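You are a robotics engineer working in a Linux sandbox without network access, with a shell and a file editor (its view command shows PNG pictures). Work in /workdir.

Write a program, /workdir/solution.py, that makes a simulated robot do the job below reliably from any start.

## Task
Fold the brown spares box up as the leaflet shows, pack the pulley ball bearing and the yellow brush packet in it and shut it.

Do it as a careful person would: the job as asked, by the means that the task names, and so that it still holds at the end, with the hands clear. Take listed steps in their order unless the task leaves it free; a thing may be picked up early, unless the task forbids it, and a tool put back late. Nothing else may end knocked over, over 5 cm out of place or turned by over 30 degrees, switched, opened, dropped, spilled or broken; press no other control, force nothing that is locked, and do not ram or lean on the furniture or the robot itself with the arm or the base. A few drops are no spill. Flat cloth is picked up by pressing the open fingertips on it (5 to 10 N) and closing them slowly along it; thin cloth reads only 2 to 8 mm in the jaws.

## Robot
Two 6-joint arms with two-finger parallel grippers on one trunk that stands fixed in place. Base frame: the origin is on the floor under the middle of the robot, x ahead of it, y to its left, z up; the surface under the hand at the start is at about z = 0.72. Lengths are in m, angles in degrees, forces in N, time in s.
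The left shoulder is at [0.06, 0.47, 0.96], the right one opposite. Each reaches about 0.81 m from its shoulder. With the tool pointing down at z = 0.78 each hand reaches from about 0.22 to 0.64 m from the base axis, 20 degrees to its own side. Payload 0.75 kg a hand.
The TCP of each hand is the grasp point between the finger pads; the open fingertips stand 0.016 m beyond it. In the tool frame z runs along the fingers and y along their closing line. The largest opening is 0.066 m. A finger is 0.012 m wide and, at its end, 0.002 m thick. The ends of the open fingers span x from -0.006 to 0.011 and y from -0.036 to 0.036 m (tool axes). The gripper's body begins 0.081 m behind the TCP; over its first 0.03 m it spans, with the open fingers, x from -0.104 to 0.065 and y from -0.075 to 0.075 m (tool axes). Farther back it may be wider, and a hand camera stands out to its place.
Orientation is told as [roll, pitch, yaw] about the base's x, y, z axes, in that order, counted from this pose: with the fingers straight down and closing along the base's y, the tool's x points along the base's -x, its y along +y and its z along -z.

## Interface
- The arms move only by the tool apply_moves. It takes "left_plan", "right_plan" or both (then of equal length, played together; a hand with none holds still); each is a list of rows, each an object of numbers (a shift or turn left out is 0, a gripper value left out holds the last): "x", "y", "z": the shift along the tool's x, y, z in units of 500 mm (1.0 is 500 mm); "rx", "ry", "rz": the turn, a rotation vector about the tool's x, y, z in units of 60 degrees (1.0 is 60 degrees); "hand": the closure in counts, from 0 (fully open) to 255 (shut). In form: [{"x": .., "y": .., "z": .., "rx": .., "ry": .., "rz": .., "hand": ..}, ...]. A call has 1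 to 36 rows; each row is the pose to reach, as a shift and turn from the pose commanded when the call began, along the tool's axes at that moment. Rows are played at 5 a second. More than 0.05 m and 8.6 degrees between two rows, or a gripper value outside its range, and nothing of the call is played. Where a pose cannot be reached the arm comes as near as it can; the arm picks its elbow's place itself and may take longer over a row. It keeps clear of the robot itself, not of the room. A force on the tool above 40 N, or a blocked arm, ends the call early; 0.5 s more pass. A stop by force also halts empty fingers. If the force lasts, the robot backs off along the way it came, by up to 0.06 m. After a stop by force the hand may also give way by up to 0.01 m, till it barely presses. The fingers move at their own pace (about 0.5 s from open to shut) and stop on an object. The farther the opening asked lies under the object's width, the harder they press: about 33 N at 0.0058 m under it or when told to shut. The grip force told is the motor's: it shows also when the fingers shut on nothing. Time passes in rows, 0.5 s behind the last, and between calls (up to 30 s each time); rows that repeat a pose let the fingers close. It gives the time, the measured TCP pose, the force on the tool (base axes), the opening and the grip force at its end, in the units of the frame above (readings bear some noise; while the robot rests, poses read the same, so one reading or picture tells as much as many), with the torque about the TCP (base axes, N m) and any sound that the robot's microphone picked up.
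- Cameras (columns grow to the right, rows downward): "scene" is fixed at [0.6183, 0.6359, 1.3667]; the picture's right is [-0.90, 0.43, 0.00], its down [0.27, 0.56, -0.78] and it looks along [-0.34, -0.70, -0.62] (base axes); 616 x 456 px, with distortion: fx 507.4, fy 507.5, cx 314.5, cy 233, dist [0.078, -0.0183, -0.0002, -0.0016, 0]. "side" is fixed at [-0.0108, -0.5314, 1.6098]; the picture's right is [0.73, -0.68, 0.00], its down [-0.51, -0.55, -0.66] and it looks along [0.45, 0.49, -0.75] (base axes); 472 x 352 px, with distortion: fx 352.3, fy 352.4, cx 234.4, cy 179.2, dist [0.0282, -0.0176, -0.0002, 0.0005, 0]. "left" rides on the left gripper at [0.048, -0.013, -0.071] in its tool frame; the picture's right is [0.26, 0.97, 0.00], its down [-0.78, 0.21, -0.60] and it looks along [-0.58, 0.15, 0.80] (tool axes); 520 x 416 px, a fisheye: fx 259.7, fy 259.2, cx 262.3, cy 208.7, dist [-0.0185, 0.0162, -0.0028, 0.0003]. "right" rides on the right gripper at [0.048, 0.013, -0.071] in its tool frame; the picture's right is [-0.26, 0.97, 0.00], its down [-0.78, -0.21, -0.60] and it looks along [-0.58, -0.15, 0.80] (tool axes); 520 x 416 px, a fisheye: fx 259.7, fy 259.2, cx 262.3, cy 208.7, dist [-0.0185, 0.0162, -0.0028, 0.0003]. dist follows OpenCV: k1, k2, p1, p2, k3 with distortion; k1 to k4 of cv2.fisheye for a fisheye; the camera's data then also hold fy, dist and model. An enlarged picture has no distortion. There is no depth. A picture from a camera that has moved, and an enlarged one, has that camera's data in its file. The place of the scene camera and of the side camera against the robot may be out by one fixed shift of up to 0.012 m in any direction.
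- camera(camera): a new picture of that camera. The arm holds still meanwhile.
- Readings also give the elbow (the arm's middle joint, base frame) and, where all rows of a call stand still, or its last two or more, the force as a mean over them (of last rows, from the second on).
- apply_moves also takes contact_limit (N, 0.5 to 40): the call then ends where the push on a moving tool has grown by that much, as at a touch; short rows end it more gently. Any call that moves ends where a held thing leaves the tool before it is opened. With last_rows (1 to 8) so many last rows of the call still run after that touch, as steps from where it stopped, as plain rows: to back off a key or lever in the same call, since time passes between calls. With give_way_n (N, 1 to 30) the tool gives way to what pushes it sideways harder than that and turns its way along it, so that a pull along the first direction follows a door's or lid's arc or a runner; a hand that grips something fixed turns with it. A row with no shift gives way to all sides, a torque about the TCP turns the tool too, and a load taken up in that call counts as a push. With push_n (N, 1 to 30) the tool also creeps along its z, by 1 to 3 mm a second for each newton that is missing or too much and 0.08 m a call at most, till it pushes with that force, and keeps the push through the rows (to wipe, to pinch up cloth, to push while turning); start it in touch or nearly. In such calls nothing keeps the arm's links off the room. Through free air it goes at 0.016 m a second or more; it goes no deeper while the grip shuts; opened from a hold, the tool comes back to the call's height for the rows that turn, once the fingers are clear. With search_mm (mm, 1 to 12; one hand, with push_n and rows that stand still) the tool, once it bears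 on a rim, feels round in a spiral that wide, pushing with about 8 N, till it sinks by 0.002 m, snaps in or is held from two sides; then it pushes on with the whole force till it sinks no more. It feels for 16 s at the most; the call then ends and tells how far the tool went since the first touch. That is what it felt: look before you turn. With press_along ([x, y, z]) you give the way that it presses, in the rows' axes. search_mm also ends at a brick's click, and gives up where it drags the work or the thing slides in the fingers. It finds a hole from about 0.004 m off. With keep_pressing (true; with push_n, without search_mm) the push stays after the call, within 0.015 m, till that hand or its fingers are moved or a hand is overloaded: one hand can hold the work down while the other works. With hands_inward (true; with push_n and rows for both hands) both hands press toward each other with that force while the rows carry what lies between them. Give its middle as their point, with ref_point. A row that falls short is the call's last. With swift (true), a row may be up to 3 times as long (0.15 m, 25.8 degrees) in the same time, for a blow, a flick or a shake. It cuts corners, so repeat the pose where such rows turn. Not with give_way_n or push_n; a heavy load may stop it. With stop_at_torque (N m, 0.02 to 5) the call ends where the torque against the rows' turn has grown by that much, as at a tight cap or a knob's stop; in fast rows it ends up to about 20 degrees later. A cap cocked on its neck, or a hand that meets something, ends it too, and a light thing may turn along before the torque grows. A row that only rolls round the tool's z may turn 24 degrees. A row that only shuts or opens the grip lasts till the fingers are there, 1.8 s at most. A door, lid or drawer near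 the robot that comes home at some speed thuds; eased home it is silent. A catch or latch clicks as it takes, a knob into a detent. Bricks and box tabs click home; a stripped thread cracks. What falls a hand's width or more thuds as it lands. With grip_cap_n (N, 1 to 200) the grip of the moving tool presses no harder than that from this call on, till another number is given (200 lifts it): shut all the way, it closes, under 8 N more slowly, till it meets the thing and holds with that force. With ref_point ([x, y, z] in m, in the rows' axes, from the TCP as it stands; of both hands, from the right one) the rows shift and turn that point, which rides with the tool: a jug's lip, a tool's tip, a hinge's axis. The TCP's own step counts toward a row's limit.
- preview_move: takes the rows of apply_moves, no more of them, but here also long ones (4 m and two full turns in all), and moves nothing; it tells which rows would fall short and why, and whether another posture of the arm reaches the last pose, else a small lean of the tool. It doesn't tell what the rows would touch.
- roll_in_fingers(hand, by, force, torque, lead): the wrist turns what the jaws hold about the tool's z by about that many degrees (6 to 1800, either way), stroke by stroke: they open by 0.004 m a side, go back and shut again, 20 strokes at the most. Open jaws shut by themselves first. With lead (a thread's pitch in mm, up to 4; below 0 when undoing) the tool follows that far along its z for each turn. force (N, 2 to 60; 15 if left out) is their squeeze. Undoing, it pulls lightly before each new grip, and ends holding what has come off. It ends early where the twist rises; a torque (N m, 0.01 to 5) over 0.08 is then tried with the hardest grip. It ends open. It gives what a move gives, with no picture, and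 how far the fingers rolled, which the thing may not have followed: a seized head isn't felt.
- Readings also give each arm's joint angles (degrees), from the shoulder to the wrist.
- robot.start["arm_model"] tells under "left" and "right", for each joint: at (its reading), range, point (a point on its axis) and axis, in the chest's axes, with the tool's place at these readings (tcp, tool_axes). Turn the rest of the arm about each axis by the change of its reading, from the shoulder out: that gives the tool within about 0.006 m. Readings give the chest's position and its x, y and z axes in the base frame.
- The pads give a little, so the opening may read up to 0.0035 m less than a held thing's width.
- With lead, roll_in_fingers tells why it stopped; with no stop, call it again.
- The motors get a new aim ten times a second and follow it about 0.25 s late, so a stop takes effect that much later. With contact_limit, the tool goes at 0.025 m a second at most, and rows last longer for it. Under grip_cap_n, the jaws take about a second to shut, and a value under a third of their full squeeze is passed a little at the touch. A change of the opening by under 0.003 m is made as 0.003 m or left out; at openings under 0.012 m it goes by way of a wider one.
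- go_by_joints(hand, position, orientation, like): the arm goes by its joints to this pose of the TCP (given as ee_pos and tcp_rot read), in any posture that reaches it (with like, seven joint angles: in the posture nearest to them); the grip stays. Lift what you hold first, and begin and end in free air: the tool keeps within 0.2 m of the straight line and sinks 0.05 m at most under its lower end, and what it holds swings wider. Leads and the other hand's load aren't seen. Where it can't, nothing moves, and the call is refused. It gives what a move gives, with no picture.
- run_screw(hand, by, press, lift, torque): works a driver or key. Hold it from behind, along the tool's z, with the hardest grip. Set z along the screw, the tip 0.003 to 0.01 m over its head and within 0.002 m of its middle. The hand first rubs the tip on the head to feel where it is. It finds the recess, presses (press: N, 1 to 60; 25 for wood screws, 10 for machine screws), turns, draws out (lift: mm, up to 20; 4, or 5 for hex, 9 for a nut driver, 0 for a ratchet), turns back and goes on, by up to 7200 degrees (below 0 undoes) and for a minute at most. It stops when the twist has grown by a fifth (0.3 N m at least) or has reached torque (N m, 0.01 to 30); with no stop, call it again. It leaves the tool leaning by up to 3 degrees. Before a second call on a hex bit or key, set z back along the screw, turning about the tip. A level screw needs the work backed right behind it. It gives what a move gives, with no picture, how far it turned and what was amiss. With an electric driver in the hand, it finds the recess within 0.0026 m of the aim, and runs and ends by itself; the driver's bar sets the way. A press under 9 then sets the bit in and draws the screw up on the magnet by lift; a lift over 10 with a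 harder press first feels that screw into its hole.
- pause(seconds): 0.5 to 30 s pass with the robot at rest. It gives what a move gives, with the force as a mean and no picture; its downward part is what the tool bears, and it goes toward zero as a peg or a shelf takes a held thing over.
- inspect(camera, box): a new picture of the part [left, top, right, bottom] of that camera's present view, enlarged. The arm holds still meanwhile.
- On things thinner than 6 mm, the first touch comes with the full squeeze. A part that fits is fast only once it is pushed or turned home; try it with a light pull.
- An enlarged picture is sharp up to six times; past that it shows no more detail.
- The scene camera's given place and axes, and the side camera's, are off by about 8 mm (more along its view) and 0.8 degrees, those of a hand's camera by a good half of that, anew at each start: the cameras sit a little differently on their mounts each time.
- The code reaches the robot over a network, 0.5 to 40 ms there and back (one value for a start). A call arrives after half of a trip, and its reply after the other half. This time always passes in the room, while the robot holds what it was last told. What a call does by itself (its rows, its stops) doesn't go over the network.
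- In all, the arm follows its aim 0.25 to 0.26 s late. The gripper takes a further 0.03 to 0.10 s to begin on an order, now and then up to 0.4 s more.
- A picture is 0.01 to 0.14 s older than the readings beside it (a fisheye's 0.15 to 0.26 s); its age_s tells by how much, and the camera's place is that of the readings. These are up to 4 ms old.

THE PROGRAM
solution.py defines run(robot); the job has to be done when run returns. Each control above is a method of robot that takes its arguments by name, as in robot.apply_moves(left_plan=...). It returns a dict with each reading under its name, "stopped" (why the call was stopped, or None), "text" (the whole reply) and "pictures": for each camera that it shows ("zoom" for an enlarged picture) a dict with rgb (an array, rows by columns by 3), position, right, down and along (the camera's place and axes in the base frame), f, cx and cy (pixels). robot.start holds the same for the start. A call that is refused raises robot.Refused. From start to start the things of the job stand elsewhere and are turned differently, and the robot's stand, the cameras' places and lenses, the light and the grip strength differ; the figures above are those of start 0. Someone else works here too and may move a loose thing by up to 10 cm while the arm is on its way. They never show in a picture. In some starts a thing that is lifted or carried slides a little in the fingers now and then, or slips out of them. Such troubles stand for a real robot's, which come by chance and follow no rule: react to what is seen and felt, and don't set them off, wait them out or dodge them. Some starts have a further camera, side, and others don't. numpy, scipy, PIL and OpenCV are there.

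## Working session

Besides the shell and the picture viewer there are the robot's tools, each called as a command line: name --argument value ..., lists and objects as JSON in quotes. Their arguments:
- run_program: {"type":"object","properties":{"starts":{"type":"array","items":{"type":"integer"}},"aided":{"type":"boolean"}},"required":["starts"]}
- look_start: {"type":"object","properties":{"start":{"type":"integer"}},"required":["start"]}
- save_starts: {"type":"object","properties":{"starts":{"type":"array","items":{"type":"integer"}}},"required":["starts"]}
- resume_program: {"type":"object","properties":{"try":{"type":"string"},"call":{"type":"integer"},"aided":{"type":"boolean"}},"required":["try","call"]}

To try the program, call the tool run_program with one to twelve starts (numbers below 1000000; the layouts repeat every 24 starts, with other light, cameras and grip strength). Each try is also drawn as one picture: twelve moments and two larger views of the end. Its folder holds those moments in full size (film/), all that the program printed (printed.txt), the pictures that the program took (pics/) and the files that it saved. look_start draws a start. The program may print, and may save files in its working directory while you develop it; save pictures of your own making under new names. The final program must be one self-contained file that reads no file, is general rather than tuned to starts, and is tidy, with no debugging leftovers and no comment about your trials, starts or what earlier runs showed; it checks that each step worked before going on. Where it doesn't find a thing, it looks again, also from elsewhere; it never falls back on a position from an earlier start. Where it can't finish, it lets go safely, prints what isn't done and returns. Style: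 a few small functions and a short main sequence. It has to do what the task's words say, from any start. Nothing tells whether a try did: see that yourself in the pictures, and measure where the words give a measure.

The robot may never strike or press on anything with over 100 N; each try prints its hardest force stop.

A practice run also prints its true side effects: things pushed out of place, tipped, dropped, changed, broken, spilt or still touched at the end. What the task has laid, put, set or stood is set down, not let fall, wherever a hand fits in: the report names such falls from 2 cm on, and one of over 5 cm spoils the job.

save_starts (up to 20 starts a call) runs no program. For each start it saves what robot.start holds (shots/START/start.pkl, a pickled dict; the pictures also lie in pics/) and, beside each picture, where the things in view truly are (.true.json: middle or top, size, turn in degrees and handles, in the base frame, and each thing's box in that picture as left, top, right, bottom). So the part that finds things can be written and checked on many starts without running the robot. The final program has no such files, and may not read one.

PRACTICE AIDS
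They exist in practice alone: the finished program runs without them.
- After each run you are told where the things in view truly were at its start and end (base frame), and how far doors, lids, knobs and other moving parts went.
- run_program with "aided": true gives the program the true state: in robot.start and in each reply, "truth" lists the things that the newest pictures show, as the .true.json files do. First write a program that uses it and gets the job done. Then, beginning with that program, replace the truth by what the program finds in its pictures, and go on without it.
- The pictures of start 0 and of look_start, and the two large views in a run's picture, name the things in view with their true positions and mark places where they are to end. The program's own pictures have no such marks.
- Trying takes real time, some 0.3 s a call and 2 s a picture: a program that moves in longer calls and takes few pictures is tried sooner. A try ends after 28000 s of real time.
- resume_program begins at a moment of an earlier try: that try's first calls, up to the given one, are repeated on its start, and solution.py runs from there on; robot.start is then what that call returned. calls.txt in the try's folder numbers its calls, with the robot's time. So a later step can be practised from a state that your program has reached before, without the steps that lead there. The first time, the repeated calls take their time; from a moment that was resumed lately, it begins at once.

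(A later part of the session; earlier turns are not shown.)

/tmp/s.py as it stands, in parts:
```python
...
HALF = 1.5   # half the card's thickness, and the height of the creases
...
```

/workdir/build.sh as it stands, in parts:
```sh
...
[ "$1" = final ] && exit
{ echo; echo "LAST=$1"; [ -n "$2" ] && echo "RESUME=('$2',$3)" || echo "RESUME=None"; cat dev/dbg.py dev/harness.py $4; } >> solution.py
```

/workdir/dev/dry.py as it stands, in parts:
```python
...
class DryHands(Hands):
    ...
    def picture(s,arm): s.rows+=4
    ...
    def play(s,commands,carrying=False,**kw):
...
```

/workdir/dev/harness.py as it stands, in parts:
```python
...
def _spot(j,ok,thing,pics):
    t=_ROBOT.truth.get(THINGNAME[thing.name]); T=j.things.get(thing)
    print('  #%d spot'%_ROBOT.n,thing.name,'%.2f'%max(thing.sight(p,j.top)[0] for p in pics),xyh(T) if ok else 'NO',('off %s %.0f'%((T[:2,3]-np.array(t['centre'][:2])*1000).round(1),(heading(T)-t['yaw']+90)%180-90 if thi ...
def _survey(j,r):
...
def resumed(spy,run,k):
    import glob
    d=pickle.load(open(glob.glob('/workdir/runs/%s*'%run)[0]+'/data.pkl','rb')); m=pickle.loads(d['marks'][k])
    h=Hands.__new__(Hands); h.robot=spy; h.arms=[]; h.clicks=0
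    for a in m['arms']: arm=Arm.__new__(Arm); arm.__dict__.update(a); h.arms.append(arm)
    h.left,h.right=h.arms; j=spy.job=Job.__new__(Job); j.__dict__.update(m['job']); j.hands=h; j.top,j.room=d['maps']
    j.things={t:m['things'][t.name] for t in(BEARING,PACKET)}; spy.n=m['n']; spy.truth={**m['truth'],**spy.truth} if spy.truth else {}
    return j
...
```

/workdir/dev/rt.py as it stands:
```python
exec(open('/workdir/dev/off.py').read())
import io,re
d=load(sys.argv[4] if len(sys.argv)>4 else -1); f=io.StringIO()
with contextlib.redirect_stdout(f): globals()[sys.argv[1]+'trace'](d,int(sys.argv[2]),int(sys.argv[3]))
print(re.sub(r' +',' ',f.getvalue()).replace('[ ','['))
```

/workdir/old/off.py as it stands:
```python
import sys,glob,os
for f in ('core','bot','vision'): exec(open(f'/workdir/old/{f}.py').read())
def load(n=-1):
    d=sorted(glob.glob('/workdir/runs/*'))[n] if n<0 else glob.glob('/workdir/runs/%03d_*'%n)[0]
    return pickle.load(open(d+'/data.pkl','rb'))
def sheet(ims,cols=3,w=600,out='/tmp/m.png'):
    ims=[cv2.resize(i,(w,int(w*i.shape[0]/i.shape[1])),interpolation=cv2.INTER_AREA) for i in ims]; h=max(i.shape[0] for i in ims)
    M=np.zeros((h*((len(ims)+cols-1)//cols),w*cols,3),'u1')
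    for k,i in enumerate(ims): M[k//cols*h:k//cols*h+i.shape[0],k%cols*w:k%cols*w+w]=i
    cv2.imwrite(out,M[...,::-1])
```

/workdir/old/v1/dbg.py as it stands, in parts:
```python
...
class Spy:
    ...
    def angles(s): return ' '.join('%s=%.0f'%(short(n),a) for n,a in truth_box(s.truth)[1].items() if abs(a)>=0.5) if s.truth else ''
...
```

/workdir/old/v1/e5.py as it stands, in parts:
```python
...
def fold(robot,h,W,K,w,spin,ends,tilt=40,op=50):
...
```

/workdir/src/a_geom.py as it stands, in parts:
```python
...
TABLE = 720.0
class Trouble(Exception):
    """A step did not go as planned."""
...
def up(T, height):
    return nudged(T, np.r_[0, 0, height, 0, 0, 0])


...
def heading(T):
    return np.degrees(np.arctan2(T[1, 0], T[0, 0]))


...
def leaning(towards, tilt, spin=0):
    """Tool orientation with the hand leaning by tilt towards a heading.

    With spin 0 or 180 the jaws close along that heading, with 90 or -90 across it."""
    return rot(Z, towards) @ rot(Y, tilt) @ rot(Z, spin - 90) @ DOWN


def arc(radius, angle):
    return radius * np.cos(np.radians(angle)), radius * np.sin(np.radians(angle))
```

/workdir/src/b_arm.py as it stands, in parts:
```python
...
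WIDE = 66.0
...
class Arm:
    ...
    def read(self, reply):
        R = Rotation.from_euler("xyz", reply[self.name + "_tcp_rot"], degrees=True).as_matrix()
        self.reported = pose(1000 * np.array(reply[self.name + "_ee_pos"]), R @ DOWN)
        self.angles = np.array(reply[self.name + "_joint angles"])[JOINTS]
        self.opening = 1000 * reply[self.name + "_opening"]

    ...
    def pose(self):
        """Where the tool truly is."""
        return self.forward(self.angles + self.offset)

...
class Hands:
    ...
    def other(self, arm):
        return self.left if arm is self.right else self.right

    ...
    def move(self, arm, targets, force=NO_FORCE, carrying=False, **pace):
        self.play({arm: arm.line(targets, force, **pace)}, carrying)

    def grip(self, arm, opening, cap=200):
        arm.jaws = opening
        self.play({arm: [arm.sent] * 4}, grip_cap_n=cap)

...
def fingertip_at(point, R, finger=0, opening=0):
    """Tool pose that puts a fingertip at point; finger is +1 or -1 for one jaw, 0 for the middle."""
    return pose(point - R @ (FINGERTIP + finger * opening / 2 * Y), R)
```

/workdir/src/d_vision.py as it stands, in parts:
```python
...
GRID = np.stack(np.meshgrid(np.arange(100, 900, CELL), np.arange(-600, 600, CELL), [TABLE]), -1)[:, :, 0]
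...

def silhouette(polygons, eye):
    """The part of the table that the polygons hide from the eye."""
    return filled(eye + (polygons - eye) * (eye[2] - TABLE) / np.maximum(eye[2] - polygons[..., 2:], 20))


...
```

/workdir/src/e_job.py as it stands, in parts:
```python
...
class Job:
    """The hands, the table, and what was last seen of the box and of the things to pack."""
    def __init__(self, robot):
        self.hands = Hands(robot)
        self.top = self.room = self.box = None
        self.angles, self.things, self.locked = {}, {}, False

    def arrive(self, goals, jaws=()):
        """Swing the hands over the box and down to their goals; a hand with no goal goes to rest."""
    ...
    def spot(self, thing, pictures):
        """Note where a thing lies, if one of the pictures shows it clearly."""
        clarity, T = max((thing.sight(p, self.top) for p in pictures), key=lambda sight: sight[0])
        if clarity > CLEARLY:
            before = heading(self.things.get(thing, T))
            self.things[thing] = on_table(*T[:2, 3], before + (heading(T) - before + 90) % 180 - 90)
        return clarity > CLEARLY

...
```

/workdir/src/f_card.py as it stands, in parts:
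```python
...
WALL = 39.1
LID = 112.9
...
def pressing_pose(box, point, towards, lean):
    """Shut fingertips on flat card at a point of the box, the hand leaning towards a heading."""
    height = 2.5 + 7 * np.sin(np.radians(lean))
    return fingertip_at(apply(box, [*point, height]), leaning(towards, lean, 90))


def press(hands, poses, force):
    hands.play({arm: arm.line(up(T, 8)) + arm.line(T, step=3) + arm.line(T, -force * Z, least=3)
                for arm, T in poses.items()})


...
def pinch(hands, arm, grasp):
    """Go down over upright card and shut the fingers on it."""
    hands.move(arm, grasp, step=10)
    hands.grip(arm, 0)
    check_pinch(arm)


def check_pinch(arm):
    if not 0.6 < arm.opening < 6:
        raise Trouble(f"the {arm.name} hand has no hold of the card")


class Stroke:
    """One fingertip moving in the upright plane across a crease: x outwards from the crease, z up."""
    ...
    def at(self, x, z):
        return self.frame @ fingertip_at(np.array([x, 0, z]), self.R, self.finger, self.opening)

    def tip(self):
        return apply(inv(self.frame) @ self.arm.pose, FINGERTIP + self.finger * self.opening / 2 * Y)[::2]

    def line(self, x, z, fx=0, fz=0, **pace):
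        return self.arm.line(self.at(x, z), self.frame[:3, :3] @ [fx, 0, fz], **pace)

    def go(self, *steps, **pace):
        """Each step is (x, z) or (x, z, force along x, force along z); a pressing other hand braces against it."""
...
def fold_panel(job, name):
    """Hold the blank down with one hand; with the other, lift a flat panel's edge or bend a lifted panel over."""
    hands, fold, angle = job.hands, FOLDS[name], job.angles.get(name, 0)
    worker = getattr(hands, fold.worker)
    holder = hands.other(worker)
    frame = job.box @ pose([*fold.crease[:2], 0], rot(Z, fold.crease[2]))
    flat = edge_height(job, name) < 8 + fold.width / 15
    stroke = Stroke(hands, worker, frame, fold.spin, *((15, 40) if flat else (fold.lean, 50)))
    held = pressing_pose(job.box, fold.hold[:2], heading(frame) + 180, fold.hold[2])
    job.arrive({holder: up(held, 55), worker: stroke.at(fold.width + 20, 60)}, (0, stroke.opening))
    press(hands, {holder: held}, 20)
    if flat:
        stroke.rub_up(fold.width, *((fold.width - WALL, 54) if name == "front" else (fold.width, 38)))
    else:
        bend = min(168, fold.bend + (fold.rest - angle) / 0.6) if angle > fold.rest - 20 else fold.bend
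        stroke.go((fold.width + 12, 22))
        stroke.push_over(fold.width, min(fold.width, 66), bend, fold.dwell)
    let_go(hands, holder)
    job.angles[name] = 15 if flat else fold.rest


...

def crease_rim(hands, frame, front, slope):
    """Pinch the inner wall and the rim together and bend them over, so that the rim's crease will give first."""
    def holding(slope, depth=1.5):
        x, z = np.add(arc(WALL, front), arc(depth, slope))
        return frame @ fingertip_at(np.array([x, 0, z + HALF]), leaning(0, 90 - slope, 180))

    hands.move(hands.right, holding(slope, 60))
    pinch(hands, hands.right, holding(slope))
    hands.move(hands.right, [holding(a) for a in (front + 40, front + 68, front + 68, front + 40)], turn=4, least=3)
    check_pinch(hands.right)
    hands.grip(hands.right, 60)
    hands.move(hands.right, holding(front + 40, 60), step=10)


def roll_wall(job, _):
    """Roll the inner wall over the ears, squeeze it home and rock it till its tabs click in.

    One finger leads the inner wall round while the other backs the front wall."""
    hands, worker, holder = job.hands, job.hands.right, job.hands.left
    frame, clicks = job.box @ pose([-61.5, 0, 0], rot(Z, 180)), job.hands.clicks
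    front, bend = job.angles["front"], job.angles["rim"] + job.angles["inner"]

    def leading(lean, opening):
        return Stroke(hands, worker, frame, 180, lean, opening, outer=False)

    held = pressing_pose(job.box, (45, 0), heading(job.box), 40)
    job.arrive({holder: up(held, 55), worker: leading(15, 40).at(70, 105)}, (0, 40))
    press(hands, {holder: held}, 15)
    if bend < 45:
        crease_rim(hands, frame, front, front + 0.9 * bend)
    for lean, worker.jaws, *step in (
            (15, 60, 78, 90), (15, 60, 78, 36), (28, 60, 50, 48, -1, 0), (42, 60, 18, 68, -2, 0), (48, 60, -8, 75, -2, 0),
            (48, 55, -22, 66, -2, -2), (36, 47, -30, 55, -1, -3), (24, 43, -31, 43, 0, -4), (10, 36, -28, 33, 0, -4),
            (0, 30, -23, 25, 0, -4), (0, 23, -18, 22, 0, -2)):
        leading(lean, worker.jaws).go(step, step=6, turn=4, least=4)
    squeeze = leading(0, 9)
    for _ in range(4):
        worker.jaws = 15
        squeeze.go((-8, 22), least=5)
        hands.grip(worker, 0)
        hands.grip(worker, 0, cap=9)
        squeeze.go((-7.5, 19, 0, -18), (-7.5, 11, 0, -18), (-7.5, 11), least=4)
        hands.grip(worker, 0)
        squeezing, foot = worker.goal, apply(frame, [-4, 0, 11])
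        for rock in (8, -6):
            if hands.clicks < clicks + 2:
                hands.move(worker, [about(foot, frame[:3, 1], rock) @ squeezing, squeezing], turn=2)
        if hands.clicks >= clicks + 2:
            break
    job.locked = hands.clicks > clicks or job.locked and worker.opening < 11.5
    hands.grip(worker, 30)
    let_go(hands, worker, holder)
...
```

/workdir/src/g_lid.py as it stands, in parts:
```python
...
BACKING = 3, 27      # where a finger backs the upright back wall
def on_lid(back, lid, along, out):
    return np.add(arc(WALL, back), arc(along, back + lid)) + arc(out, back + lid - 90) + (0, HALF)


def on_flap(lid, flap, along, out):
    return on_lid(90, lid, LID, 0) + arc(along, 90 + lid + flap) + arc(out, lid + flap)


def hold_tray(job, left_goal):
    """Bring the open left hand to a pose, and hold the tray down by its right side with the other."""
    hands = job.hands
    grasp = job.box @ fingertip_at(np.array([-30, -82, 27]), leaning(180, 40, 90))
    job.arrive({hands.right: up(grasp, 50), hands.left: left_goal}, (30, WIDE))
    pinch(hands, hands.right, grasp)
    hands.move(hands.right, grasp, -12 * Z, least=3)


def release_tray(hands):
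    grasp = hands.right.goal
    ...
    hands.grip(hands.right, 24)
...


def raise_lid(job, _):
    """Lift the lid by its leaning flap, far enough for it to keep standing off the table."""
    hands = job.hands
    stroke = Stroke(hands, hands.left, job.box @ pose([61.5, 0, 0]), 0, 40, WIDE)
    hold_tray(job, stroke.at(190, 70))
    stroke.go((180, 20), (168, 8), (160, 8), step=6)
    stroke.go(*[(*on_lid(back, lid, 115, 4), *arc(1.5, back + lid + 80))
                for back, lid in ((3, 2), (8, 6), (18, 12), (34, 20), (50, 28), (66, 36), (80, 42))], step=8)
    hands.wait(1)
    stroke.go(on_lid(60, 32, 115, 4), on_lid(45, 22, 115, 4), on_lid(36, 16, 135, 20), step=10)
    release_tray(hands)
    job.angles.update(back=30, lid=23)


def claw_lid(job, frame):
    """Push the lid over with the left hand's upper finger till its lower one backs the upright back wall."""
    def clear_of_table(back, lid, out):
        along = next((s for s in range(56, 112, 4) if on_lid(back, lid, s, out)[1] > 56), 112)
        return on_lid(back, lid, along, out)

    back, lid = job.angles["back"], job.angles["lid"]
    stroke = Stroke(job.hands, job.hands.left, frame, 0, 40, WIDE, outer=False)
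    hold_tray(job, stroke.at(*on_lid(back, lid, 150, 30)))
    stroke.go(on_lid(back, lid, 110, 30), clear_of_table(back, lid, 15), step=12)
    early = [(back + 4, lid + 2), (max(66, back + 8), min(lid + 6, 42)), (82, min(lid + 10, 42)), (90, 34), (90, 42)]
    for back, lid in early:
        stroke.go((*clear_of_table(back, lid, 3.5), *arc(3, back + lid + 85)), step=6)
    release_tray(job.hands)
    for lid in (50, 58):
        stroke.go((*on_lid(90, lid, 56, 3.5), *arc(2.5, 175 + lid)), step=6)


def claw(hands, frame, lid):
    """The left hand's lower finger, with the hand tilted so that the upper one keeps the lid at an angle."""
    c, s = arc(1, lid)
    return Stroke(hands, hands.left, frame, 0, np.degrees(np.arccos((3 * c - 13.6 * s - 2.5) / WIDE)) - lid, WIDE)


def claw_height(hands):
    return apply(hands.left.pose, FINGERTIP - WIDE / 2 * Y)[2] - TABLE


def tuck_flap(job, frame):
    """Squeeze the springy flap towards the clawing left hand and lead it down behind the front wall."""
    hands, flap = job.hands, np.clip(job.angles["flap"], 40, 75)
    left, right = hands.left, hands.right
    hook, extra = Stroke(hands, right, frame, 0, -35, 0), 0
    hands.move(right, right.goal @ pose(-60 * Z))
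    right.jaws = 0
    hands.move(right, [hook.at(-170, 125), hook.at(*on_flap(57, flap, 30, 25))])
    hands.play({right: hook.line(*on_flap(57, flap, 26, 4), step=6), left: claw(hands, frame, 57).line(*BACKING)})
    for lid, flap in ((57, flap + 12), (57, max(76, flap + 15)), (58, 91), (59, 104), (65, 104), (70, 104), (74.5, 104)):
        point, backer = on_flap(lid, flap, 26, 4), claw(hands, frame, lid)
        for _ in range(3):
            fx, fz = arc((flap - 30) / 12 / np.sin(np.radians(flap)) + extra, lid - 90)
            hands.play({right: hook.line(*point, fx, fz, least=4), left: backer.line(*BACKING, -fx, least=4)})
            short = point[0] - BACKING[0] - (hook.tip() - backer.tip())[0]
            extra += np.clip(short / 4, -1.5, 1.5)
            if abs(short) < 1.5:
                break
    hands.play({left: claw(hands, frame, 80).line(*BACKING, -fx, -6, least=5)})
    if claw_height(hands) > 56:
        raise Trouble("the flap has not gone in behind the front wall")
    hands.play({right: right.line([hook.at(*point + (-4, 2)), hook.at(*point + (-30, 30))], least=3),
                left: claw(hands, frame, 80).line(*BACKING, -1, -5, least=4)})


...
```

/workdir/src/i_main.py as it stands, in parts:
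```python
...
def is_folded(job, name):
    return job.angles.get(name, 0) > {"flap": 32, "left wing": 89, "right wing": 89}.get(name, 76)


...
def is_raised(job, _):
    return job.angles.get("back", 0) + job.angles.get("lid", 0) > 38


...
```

```bash
cd /workdir; python - <<'E'
def sub(p,pairs):
    s=open(p).read()
    for a,b in pairs:
        if isinstance(a,tuple): a=s[s.index(a[0]):s.index(a[1])]
        assert s.count(a)==1,(p,a)
        s=s.replace(a,b)
    open(p,'w').write(s)
sub('src/d_vision.py',[("def silhouette(polygons, eye):",'''def seen_steeply(picture):
    """The part of the table that the camera looks down on by 30 degrees or more."""
    eye = picture["pose"][:3, 3]
    return np.linalg.norm(GRID - eye, axis=2) < 2 * (eye[2] - TABLE)


def silhouette(polygons, eye):''')])
sub('src/e_job.py',[("thing.sight(p, self.top) for p","thing.sight(p, self.top & seen_steeply(p)) for p"),
("self.angles, self.things, self.locked = {}, {}, False","self.angles, self.bends, self.things, self.locked = {}, {}, {}, False")])
sub('src/f_card.py',[
("        bend = min(168, fold.bend + (fold.rest - angle) / 0.6) if angle > fold.rest - 20 else fold.bend\n",
 "        fell_short = name in job.bends and angle > 0.75 * fold.rest\n        job.bends[name] = min(168, job.bends[name] + (fold.rest - angle) / 0.6) if fell_short else fold.bend\n"),
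("min(fold.width, 66), bend, fold.dwell)","min(fold.width, 66), job.bends[name], fold.dwell)"),
(("def crease_rim(","def roll_wall("),'''def crease_rim(hands, frame, front, bend):
    """Pinch the inner wall and the rim together and bend them over, so that the rim's crease will give first."""
    def holding(front, slope, depth=1.5):
        x, z = np.add(arc(WALL, front), arc(depth, slope))
        return frame @ fingertip_at(np.array([x, 0, z + HALF]), leaning(0, 90 - slope, 180))

    hands.move(hands.right, holding(front, front + 0.9 * bend, 60))
    pinch(hands, hands.right, holding(front, front + 0.9 * bend))
    hands.move(hands.right, [holding(*pair) for pair in ((28, 75), (20, 104), (20, 104), (38, 80))], turn=4, least=4)
    check_pinch(hands.right)
    hands.grip(hands.right, 60)
    hands.move(hands.right, holding(38, 80, 60), step=10)


'''),
("crease_rim(hands, frame, front, front + 0.9 * bend)","crease_rim(hands, frame, front, bend)"),
(("            (15, 60, 78, 90),","        leading(lean, worker.jaws).go"),'''            (15, 60, 78, 90), (15, 60, 78, 36), (28, 60, 50, 46, -1, 0), (40, 60, 18, 60, -2, 0),
            (46, 60, -6, 65, -2, 0), (46, 55, -20, 60, -1, -2), (36, 47, -28, 52, -1, -3), (24, 43, -30, 42, 0, -4),
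            (10, 36, -28, 33, 0, -4), (0, 30, -23, 25, 0, -4), (0, 23, -18, 22, 0, -2)):
'''),
("        hands.grip(worker, 0)\n        hands.grip(worker, 0, cap=9)\n",'''        hands.grip(worker, 0)
        if worker.opening < 5:
            raise Trouble("the inner wall has sprung back")
        hands.grip(worker, 0, cap=9)
''')])
sub('src/g_lid.py',[
(("def hold_tray(","    pinch(hands, hands.right, grasp)"),'''def hold_tray(job, left_goal, opening):
    """Bring the left hand to a pose, and hold the tray down by its right side with the other."""
    hands = job.hands
    grasp = job.box @ fingertip_at(np.array([-30, -82, 27]), leaning(180, 40, 90))
    job.arrive({hands.right: up(grasp, 50), hands.left: left_goal}, (30, opening))
'''),
(("def raise_lid(","def claw(hands"),'''def raise_lid(job, _):
    """Pinch the flap and lift the lid by it, pulling outwards so that it is the back wall's crease that gives."""
    hands, frame = job.hands, job.box @ pose([61.5, 0, 0])
    back, lid, flap = (job.angles.get(name, 0) for name in ("back", "lid", "flap"))

    def holding(back, lid, slope, depth=16):
        x, z = on_lid(back, lid, LID, 0) + arc(depth, slope := min(slope, 104))
        return frame @ fingertip_at(np.array([x, 0, z]), leaning(0, 90 - slope, 0))

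    slope = back + lid + max(flap, 48)
    hold_tray(job, holding(back, lid, slope, 70), 26)
    pinch(hands, hands.left, holding(back, lid, slope))
    path = [(b, max(0, b / 2 - 20), max(slope, 50 + b), np.interp(b, (40, 70), (3, 0)))
            for b in np.r_[np.arange(back + lid, 80, 8), 80, 80]] + [(60, 15, 104, 0), (42, 10, 104, 0)]
    hands.play({hands.left: [row for b, l, s, pull in path for row in hands.left.line(
        holding(b, l, s), frame[:3, :3] @ np.insert(arc(pull, b), 1, 0), step=8, least=3)]})
    check_pinch(hands.left)
    hands.grip(hands.left, 40)
    hands.move(hands.left, holding(42, 10, 104, 70), step=10)
    release_tray(hands)
    job.angles.update(back=40, lid=10)


def claw_lid(job, frame):
    """Push the lid over with the left hand's upper finger till its lower one backs the upright back wall.

    The right hand holds the tray, then stops it from sliding on. Gives the frame of the box as it was felt."""
    def clear_of_table(back, lid, out):
        along = next((s for s in range(56, 112, 4) if on_lid(back, lid, s, out)[1] > 56), 112)
        return on_lid(back, lid, along, out)

    hands, back, lid = job.hands, job.angles["back"], job.angles["lid"]
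    stroke = Stroke(hands, hands.left, frame, 0, 40, WIDE, outer=False)
    hold_tray(job, stroke.at(*on_lid(back, lid, 150, 30)), WIDE)
    stroke.go(on_lid(back, lid, 110, 30), clear_of_table(back, lid, 15), step=12)
    for back, lid in (back + 4, lid + 2), (max(66, back + 8), min(lid + 6, 42)), (82, min(lid + 10, 42)), (90, 34):
        stroke.go((*clear_of_table(back, lid, 3.5), *arc(3, back + lid + 85)), step=6)
    stroke.go(clear_of_table(90, 38, 3.5), least=3)
    release_tray(hands)
    stop = pressing_pose(job.box, (-74, 0), heading(job.box) + 180, 40)
    hands.right.jaws = 0
    hands.move(hands.right, [up(stop, 60) @ pose(-40 * Z), stop @ pose(-30 * Z)])
    press(hands, {hands.right: stop}, 12)
    stroke.go((*on_lid(90, 50, 56, 3.5), -2, -1), step=6)
    backer = claw(hands, frame, 60)
    backer.go((*BACKING, -4, -1), (*BACKING, -8, -1), (*BACKING, -8, -1), least=4)
    frame = frame @ pose((backer.tip()[0] - BACKING[0]) * X)
    claw(hands, frame, 57).go(BACKING, least=3)
    hands.move(hands.right, [stop, stop @ pose(-60 * Z)], least=2)
    return frame


'''),
('''    hands.move(right, right.goal @ pose(-60 * Z))
    right.jaws = 0
    hands.move(right, [hook.at(-170, 125), hook.at(*on_flap(57, flap, 30, 25))])
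''','''    hands.move(right, [hook.at(-185, 70), hook.at(-170, 125), hook.at(*on_flap(57, flap, 30, 25))])
'''),
('''    hands.play({left: claw(hands, frame, 80).line(*BACKING, -fx, -6, least=5)})
    if claw_height(hands) > 56:
        raise''','''    for lid, force in (80, 6), (82, 8), (84, 10):
        hands.play({left: claw(hands, frame, lid).line(*BACKING, -fx, -force, least=5)})
        if claw_height(hands) < 53:
            break
    else:
        raise'''),
("    claw_lid(job, frame)\n    tuck_flap","    frame = claw_lid(job, frame)\n    tuck_flap"),
])
sub('src/i_main.py',[('{"flap": 32,','{"flap": 39,'),('return job.angles.get("back", 0) + job.angles.get("lid", 0) > 38','return job.angles.get("back", 0) > 26 and job.angles["back"] + job.angles["lid"] > 38')])
sub('dev/harness.py',[("j=spy.job=Job.__new__(Job); j.__dict__","j=spy.job=Job.__new__(Job); j.bends={}; j.__dict__"),("thing.sight(p,j.top)","thing.sight(p,j.top&seen_steeply(p))")])
E
./build.sh 9 062_start26 9; cat dev/dry.py
```

```text
exec(open('/workdir/dev/off.py').read()); exec(open('/workdir/dev/clear.py').read())
_cmd=Arm.command
def _c(self,q,force):
    T=_cmd(self,q,force); return (q.copy(),T)
Arm.command=_c
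LEAFS=((435,-228,-73),(500,-220,-80),(550,-210,-93),(585,-50,-85),(590,-115,-94),(615,10,-90),(600,60,-46))
LEAF=[inv(on_table(*c)) for c in LEAFS]
def leaflet(P):
    out=[]
    for T in LEAF:
        p=apply(T,P); out.append(np.sqrt(np.maximum(-p[:,0],0)**2+np.maximum((0.36*p[:,2]-p[:,1])*.94,0)**2+np.maximum(p[:,2]-265,0)**2).min())
    return min(out)
class DryHands(Hands):
    def __init__(s,job):
        st=start(3); s.job=job; s.left,s.right=s.arms=Arm(st,'left'),Arm(st,'right'); s.clear(); s.every=3; s.clicks=0; s.held=1.7
        for a in s.arms: a.angles=PARK.copy(); a.reset(None); a.sent=(PARK,None); a.unsure=False
    def clear(s): s.m=dict(hands=999,platform=999,leaflet=999,limit=999,q4=999,table=999,card=999,transit=999); s.rows=0; s.where={}; s.transit=False
    def wait(s,t): s.rows+=5*t
    def picture(s,arm): s.rows+=4
    def low(s,k,v,a):
        if v<s.m[k]: s.m[k]=v; s.where[k]=(a.name[0],round(s.rows/5),a.forward(a.angles)[:3,3].round().tolist())
    def play(s,commands,carrying=False,**kw):
        if not any(commands.values()): return
        n=max(map(len,commands.values())); s.rows+=n+3; s.clicks+=1
        for i in sorted(set(range(0,n,s.every))|{n-1}):
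            for a,c in commands.items():
                if c: a.sent=c[min(i,len(c)-1)]; a.angles=a.sent[0]; a.opening=a.jaws or s.held
            C=[cloud(a,a.angles,a.jaws) for a in s.arms]; A=[np.vstack(c) for c in C]
            s.low('hands',dist(A[0][::2],A[1][::2]),s.left); card=card_cloud(s.job.box,s.job.angles) if s.job.angles else []
            for a,P,c in zip(s.arms,A,C):
                if a not in commands: continue
                s.low('platform',platform(P),a); s.low('leaflet',leaflet(P),a); s.low('limit',margin(a,a.angles),a)
                s.low('table',c[1][:,2].min()-720,a); s.low('card',dist(card,c[1]),a)
                if s.transit: s.low('transit',dist(card,c[0]),a)
                if a.goal[2,3]<760: s.low('q4',abs(a.angles[4]),a)
def sorted_out(p): return p
class DryJob(Job):
    def __init__(s,box,bearing=(393,183),packet=(416,-233,-55),leaves=LEAFS[1:]):
        s.box=on_table(*box); s.angles={}; s.hands=DryHands(s); s.locked=False; s.things={BEARING:on_table(*bearing),PACKET:on_table(*packet)}
        s.top=GRID[...,0]>200; s.room=distance_to(filled(np.array([apply(on_table(*c),[[0,0,0],[400,0,0],[400,300,0],[0,300,0]]) for c in leaves])))
    def arrive(s,*a): s.hands.transit=True; Job.arrive(s,*a); s.hands.transit=False
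    def look(s,changed=()):
        s.angles={**dict.fromkeys(changed,-10),**s.angles}
        x,y=np.clip(blank_shape(s.box,s.angles).mean((0,1))[:2],(300,-60),(385,75)); s.view({a:(x-10,y+a.side*115) for a in s.hands.arms})
    def spot(s,*a): return True
    def run(s,tag,f,*a):
        h=s.hands; h.clear(); t=time.process_time()
        try: f(*a); e=''
        except Trouble as x: e='!! '+str(x)
        print('%-28s'%tag,' '.join('%s=%.0f'%kv for kv in h.m.items()),'t=%.0f'%(h.rows/5),{k:v for k,v in h.where.items() if h.m[k]<dict(limit=4,q4=12,table=10).get(k,10)} or '',e)
    def step(s,st):
        s.hands.held=st.subject.width if isinstance(st.subject,Thing) else 1.7
        if st.done(s,st.subject): return
        if st.place is not None and apart(s.box,st.place)>18: s.run('  bring',bring_box,s,st.place)
        def go():
            st.act(s,st.subject)
            if st.subject=='front': s.angles.update(rim=14,inner=14)
            s.find(st.subject) if isinstance(st.subject,Thing) else s.look(st.creases)
        s.run(st.what,go)
Stroke.tip=lambda s: apply(inv(s.frame)@s.arm.goal,FINGERTIP+s.finger*s.opening/2*Y)[::2]
```

resume_program --try "062_start26" --call 264 --aided true

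```text
start 26: the program ran to its end; ended at 1226 s after 369 calls; force stops 0; side effects: none; picture: runs/064_start26/film.png
truly, at the start (base frame, m): brown spares box middle [0.382, 0.117, 0.721], turned -118.0 degrees; pulley ball bearing middle [0.453, 0.305, 0.731], turned 26.0 degrees; brown spares box inside top [0.384, 0.116, 0.723], turned -118.0 degrees; yellow brush packet middle [0.482, -0.14, 0.731], turned 180.0 degrees; brown spares box left front ear middle [0.357, 0.244, 0.721], turned to -0.0 degrees (shut 90.0, open 0.0); brown spares box right back ear middle [0.406, -0.01, 0.721], turned to 0.0 degrees (shut 90.0, open 0.0); brown spares box right side middle [0.335, 0.027, 0.721], turned to 0.0 degrees (shut 90.0, open 0.0); brown spares box left side middle [0.43, 0.206, 0.721], turned to 0.0 degrees (shut 90.0, open 0.0); brown spares box right lid wing middle [0.481, -0.039, 0.721], turned to 0.0 degrees (shut 90.0, open 0.0); brown spares box inner wall middle [0.27, 0.176, 0.721], turned to 0.0 degrees (shut 90.0, open 0.0); brown spares box wall top middle [0.29, 0.165, 0.721], turned to -0.0 degrees (shut 90.0, open 0.0); brown spares box front wall middle [0.31, 0.155, 0.721], turned to -0.0 degrees (shut 90.0, open 0.0); brown spares box right front ear middle [0.262, 0.066, 0.721], turned to -0.0 degrees (shut 90.0, open 0.0); brown spares box back wall middle [0.454, 0.078, 0.721], turned to -0.0 degrees (shut 90.0, open 0.0); brown spares box left back ear middle [0.501, 0.168, 0.721], turned to 0.0 degrees (shut 90.0, open 0.0); brown spares box lid middle [0.521, 0.043, 0.721], turned to -0.0 degrees (shut 90.0, open 0.0)
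truly, at the end (base frame, m): brown spares box middle [0.338, 0.029, 0.721], turned 2.0 degrees; pulley ball bearing middle [0.474, 0.352, 0.731], turned 26.0 degrees; brown spares box inside top [0.338, 0.031, 0.723], turned 2.0 degrees; yellow brush packet middle [0.523, -0.237, 0.731], turned 179.0 degrees; brown spares box lid flap middle [0.328, 0.258, 0.722], turned to 0.1 degrees (shut 90.0, open 0.0); brown spares box lid middle [0.331, 0.186, 0.722], turned to 0.2 degrees (shut 90.0, open 0.0); brown spares box right lid wing middle [0.422, 0.193, 0.722], turned to 0.1 degrees (shut 90.0, open 0.0); brown spares box left lid wing middle [0.24, 0.185, 0.722], turned to 0.0 degrees (shut 90.0, open 0.0); brown spares box right back ear middle [0.396, 0.092, 0.742], turned to 85.6 degrees (shut 90.0, open 0.0); brown spares box back wall middle [0.334, 0.11, 0.721], turned to 0.0 degrees (shut 90.0, open 0.0); brown spares box inner wall middle [0.341, -0.053, 0.777], turned to 46.2 degrees (shut 90.0, open 0.0); brown spares box left back ear middle [0.275, 0.086, 0.743], turned to 85.8 degrees (shut 90.0, open 0.0); brown spares box wall top middle [0.342, -0.058, 0.755], turned to 10.7 degrees (shut 90.0, open 0.0); brown spares box front wall middle [0.341, -0.045, 0.737], turned to 52.1 degrees (shut 90.0, open 0.0); brown spares box right side middle [0.421, 0.033, 0.741], turned to 86.0 degrees (shut 90.0, open 0.0); leaflet middle [0.707, -0.31, 0.853], turned -92.0 degrees
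truly, parts that move: brown spares box left front ear turns from 90 (shut) to 0 (open) degrees: -0 at the start, -0 to 93.7 on the way, 89.1 at the end; brown spares box right back ear turns from 90 (shut) to 0 (open) degrees: 0 at the start, 0 to 85.9 on the way, 85.6 at the end; brown spares box right side turns from 90 (shut) to 0 (open) degrees: 0 at the start, 0 to 89.5 on the way, 86 at the end; brown spares box left side turns from 90 (shut) to 0 (open) degrees: 0 at the start, 0 to 89.5 on the way, 85.4 at the end; brown spares box right lid wing turns from 90 (shut) to 0 (open) degrees: 0 at the start, 0 to 0.1 on the way, 0.1 at the end; brown spares box inner wall turns from 90 (shut) to 0 (open) degrees: 0 at the start, 0 to 118.9 on the way, 46.2 at the end; brown spares box wall top turns from 90 (shut) to 0 (open) degrees: -0 at the start, -3.9 to 76.1 on the way, 10.7 at the end; brown spares box front wall turns from 90 (shut) to 0 (open) degrees: -0 at the start, -0 to 90.8 on the way, 52.1 at the end
```

```bash
cd /workdir; cat runs/064*/log.txt; python dev/rt.py roll 269 297
```

```text
STEP 9 roll the inner wall in call 264 t=570
  * call 281 stopped row 3 (right hand): the held thing left the tool; the commanded 
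  * call 283 stopped row 4 (right hand): the held thing left the tool; the commanded 
  * call 286 stopped row 2 (right hand): the held thing left the tool; the commanded 
  #324 look [341.1   5.2  89.5] off [1.1 1.2 0.5] pur 0.99 front=51(52) rim=37(41) inner=85(70)
  #373 look [345.1  -2.7  89.6] off [ 1.1  1.3 -0.4] pur 0.99 front=42(43) rim=21(24) inner=82(70)
  #385 look [335.5  18.1  89.9] off [ 1.5  2.1 -0.1] pur 0.99 inner=81(70)
  #434 look [337.4  30.   89.8] off [ 1.4  1.  -0.2] pur 0.99 front=49(52) rim=42(23) inner=51(67)
  * call 451 stopped row 8 (right hand): the held thing left the tool; the commanded 
  #486 look [336.1  31.   90.1] off [1.1 1.  0.1] pur 0.99 front=46(47) rim=20(20) inner=72(70) LBE=90(86)
  * call 497 stopped row 4 (right hand): the held thing left the tool; the commanded 
  #538 look [334.4  29.2  90.4] off [1.4 1.2 0.4] pur 0.99 front=36(47) rim=68(20) inner=23(70) LBE=90(86)
  * call 549 stopped row 4 (right hand): the held thing left the tool; the commanded 
  #590 look [334.1  17.8  91.3] off [1.1 1.8 0.3] pur 0.99 front=42(44) rim=17(19) inner=69(70) LBE=90(86)
  * call 607 stopped row 8 (right hand): the held thing left the tool; the commanded 
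Trouble: the inner wall has sprung back
  #632 look [339.1  30.7  92.5] off [1.1 1.7 0.5] pur 0.99 front=53(52) rim=10(11) inner=42(46) LBE=90(86)
Not done roll the inner wall in
calls 633 sim 1226 real 663 cpu 8 22:20:46
END front=52 rim=11 inner=46 back=0 lid=0 flap=0 LS=85 LFE=89 LBE=86 LW=0 RS=86 RFE=89 RBE=86 RW=0
269 lead [28 26] [28 26] trail [30 24] F [7 8] op3 | 38 15 12 ear 88 hinge [35 31] edge [51 64] [339 17 90] t 0 
270 lead [30 26] [27 27] trail [32 25] F [-7 -4] op2 | 35 41 11 ear 88 hinge [34 31] edge [36 67] [339 17 90] t 0 
271 lead [0 31] [-1 32] trail [59 21] F [-8 -6] op60 | 35 35 22 ear 88 hinge [34 30] edge [33 67] [339 17 90] t 0 
272 lead [11 89] [9 90] trail [70 78] F [-10 -6] op60 | 35 35 22 ear 88 hinge [34 30] edge [33 67] [339 17 90] t 0 
273 lead [75 89] [75 90] trail [133 74] F [-8 -5] op60 | 35 35 22 ear 88 hinge [34 30] edge [33 67] [339 17 90] t 0 
274 lead [77 34] [75 36] trail [135 19] F [0 4] op60 | 35 35 22 ear 88 hinge [34 30] edge [33 67] [339 17 90] t 0 
275 lead [47 44] [47 46] trail [100 16] F [-2 3] op60 | 35 35 22 ear 88 hinge [34 30] edge [33 67] [339 17 90] t 0 
276 lead [15 58] [15 60] trail [61 20] F [5 5] op60 | 54 36 28 ear 88 hinge [23 40] edge [6 72] [339 17 90] t 0 
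277 lead [-10 64] [-9 65] trail [32 21] F [6 5] op60 | 67 42 32 ear 88 hinge [13 44] edge [-15 67] [339 17 90] t 0 
278 lead [-21 56] [-23 60] trail [17 17] F [7 6] op55 | 73 50 38 ear 88 hinge [8 45] edge [-27 57] [339 17 90] t 0 
279 lead [-31 49] [-31 52] trail [8 21] F [3 -2] op47 | 78 56 42 ear 88 hinge [3 45] edge [-33 47] [339 17 90] t 0 
280 lead [-31 38] [-33 42] trail [8 21] F [7 6] op43 | 78 64 50 ear 89 hinge [3 44] edge [-33 36] [339 17 90] t 0 
281 lead [-29 34] [-30 33] trail [5 25] F [3 1] op35 | 79 64 60 ear 88 hinge [2 44] edge [-32 30] [339 17 90] t 0 
282 lead [-30 32] [-30 33] trail [4 26] F [12 4] op35 | 82 65 58 ear 88 hinge [0 44] edge [-33 28] [339 17 90] t 0 
283 lead [-28 27] [-26 25] trail [2 27] F [4 1] op30 | 88 72 59 ear 91 hinge [-5 43] edge [-34 20] [339 17 90] t 0 
284 lead [-29 27] [-26 25] trail [1 27] F [12 6] op30 | 88 72 58 ear 92 hinge [-5 43] edge [-34 20] [339 17 90] t 0 
285 lead [-22 25] [-20 22] trail [0 25] F [0 9] op21 | 91 76 69 ear 94 hinge [-7 42] edge [-28 12] [340 17 90] t 0 
286 lead [-14 24] [-13 22] trail [-1 24] F [4 0] op13 | 91 75 91 ear 92 hinge [-7 42] edge [-16 7] [340 17 90] t 0 
287 lead [-12 24] [-12 22] trail [0 24] F [-12 -5] op12 | 91 72 97 ear 92 hinge [-7 43] edge [-14 7] [340 18 90] t 0 
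288 lead [-12 25] [-11 22] trail [0 25] F [-12 0] op12 | 91 70 100 ear 92 hinge [-7 43] edge [-13 7] [340 18 90] t 0 
289 lead [-11 24] [-11 22] trail [1 24] F [-9 0] op12 | 91 70 101 ear 91 hinge [-7 43] edge [-12 7] [340 18 90] t 0 
290 lead [-9 5] [-10 11] trail [0 5] F [0 -3] op9 | 90 70 110 ear 90 hinge [-6 43] edge [-6 6] [340 17 90] t 0 
291 lead [-8 5] [-10 11] trail [0 5] F [-3 -3] op8 | 90 70 110 ear 90 hinge [-6 43] edge [-6 6] [340 17 90] t 0 
292 lead [-8 11] [-10 11] trail [0 11] F [15 1] op8 | 90 69 111 ear 90 hinge [-6 43] edge [-6 6] [340 17 90] t 3 
293 lead [-8 8] [-10 11] trail [0 8] F [-16 -12] op8 | 90 68 112 ear 90 hinge [-6 43] edge [-6 7] [341 17 90] t 1 
294 lead [-14 21] [-13 22] trail [0 21] F [-11 -11] op14 | 89 63 107 ear 89 hinge [-5 44] edge [-13 8] [341 17 90] t 2 
295 lead [-10 22] [-11 22] trail [-1 22] F [-11 -3] op9 | 90 64 115 ear 90 hinge [-6 43] edge [-6 7] [342 17 90] t 3 
296 lead [-9 23] [-11 22] trail [-1 23] F [-10 -8] op9 | 90 64 115 ear 90 hinge [-6 44] edge [-6 7] [342 17 90] t 3 
297 lead [-9 14] [-10 11] trail [0 14] F [9 8] op8 | 90 66 114 ear 90 hinge [-7 43] edge [-6 7] [342 17 90] t 0 
```

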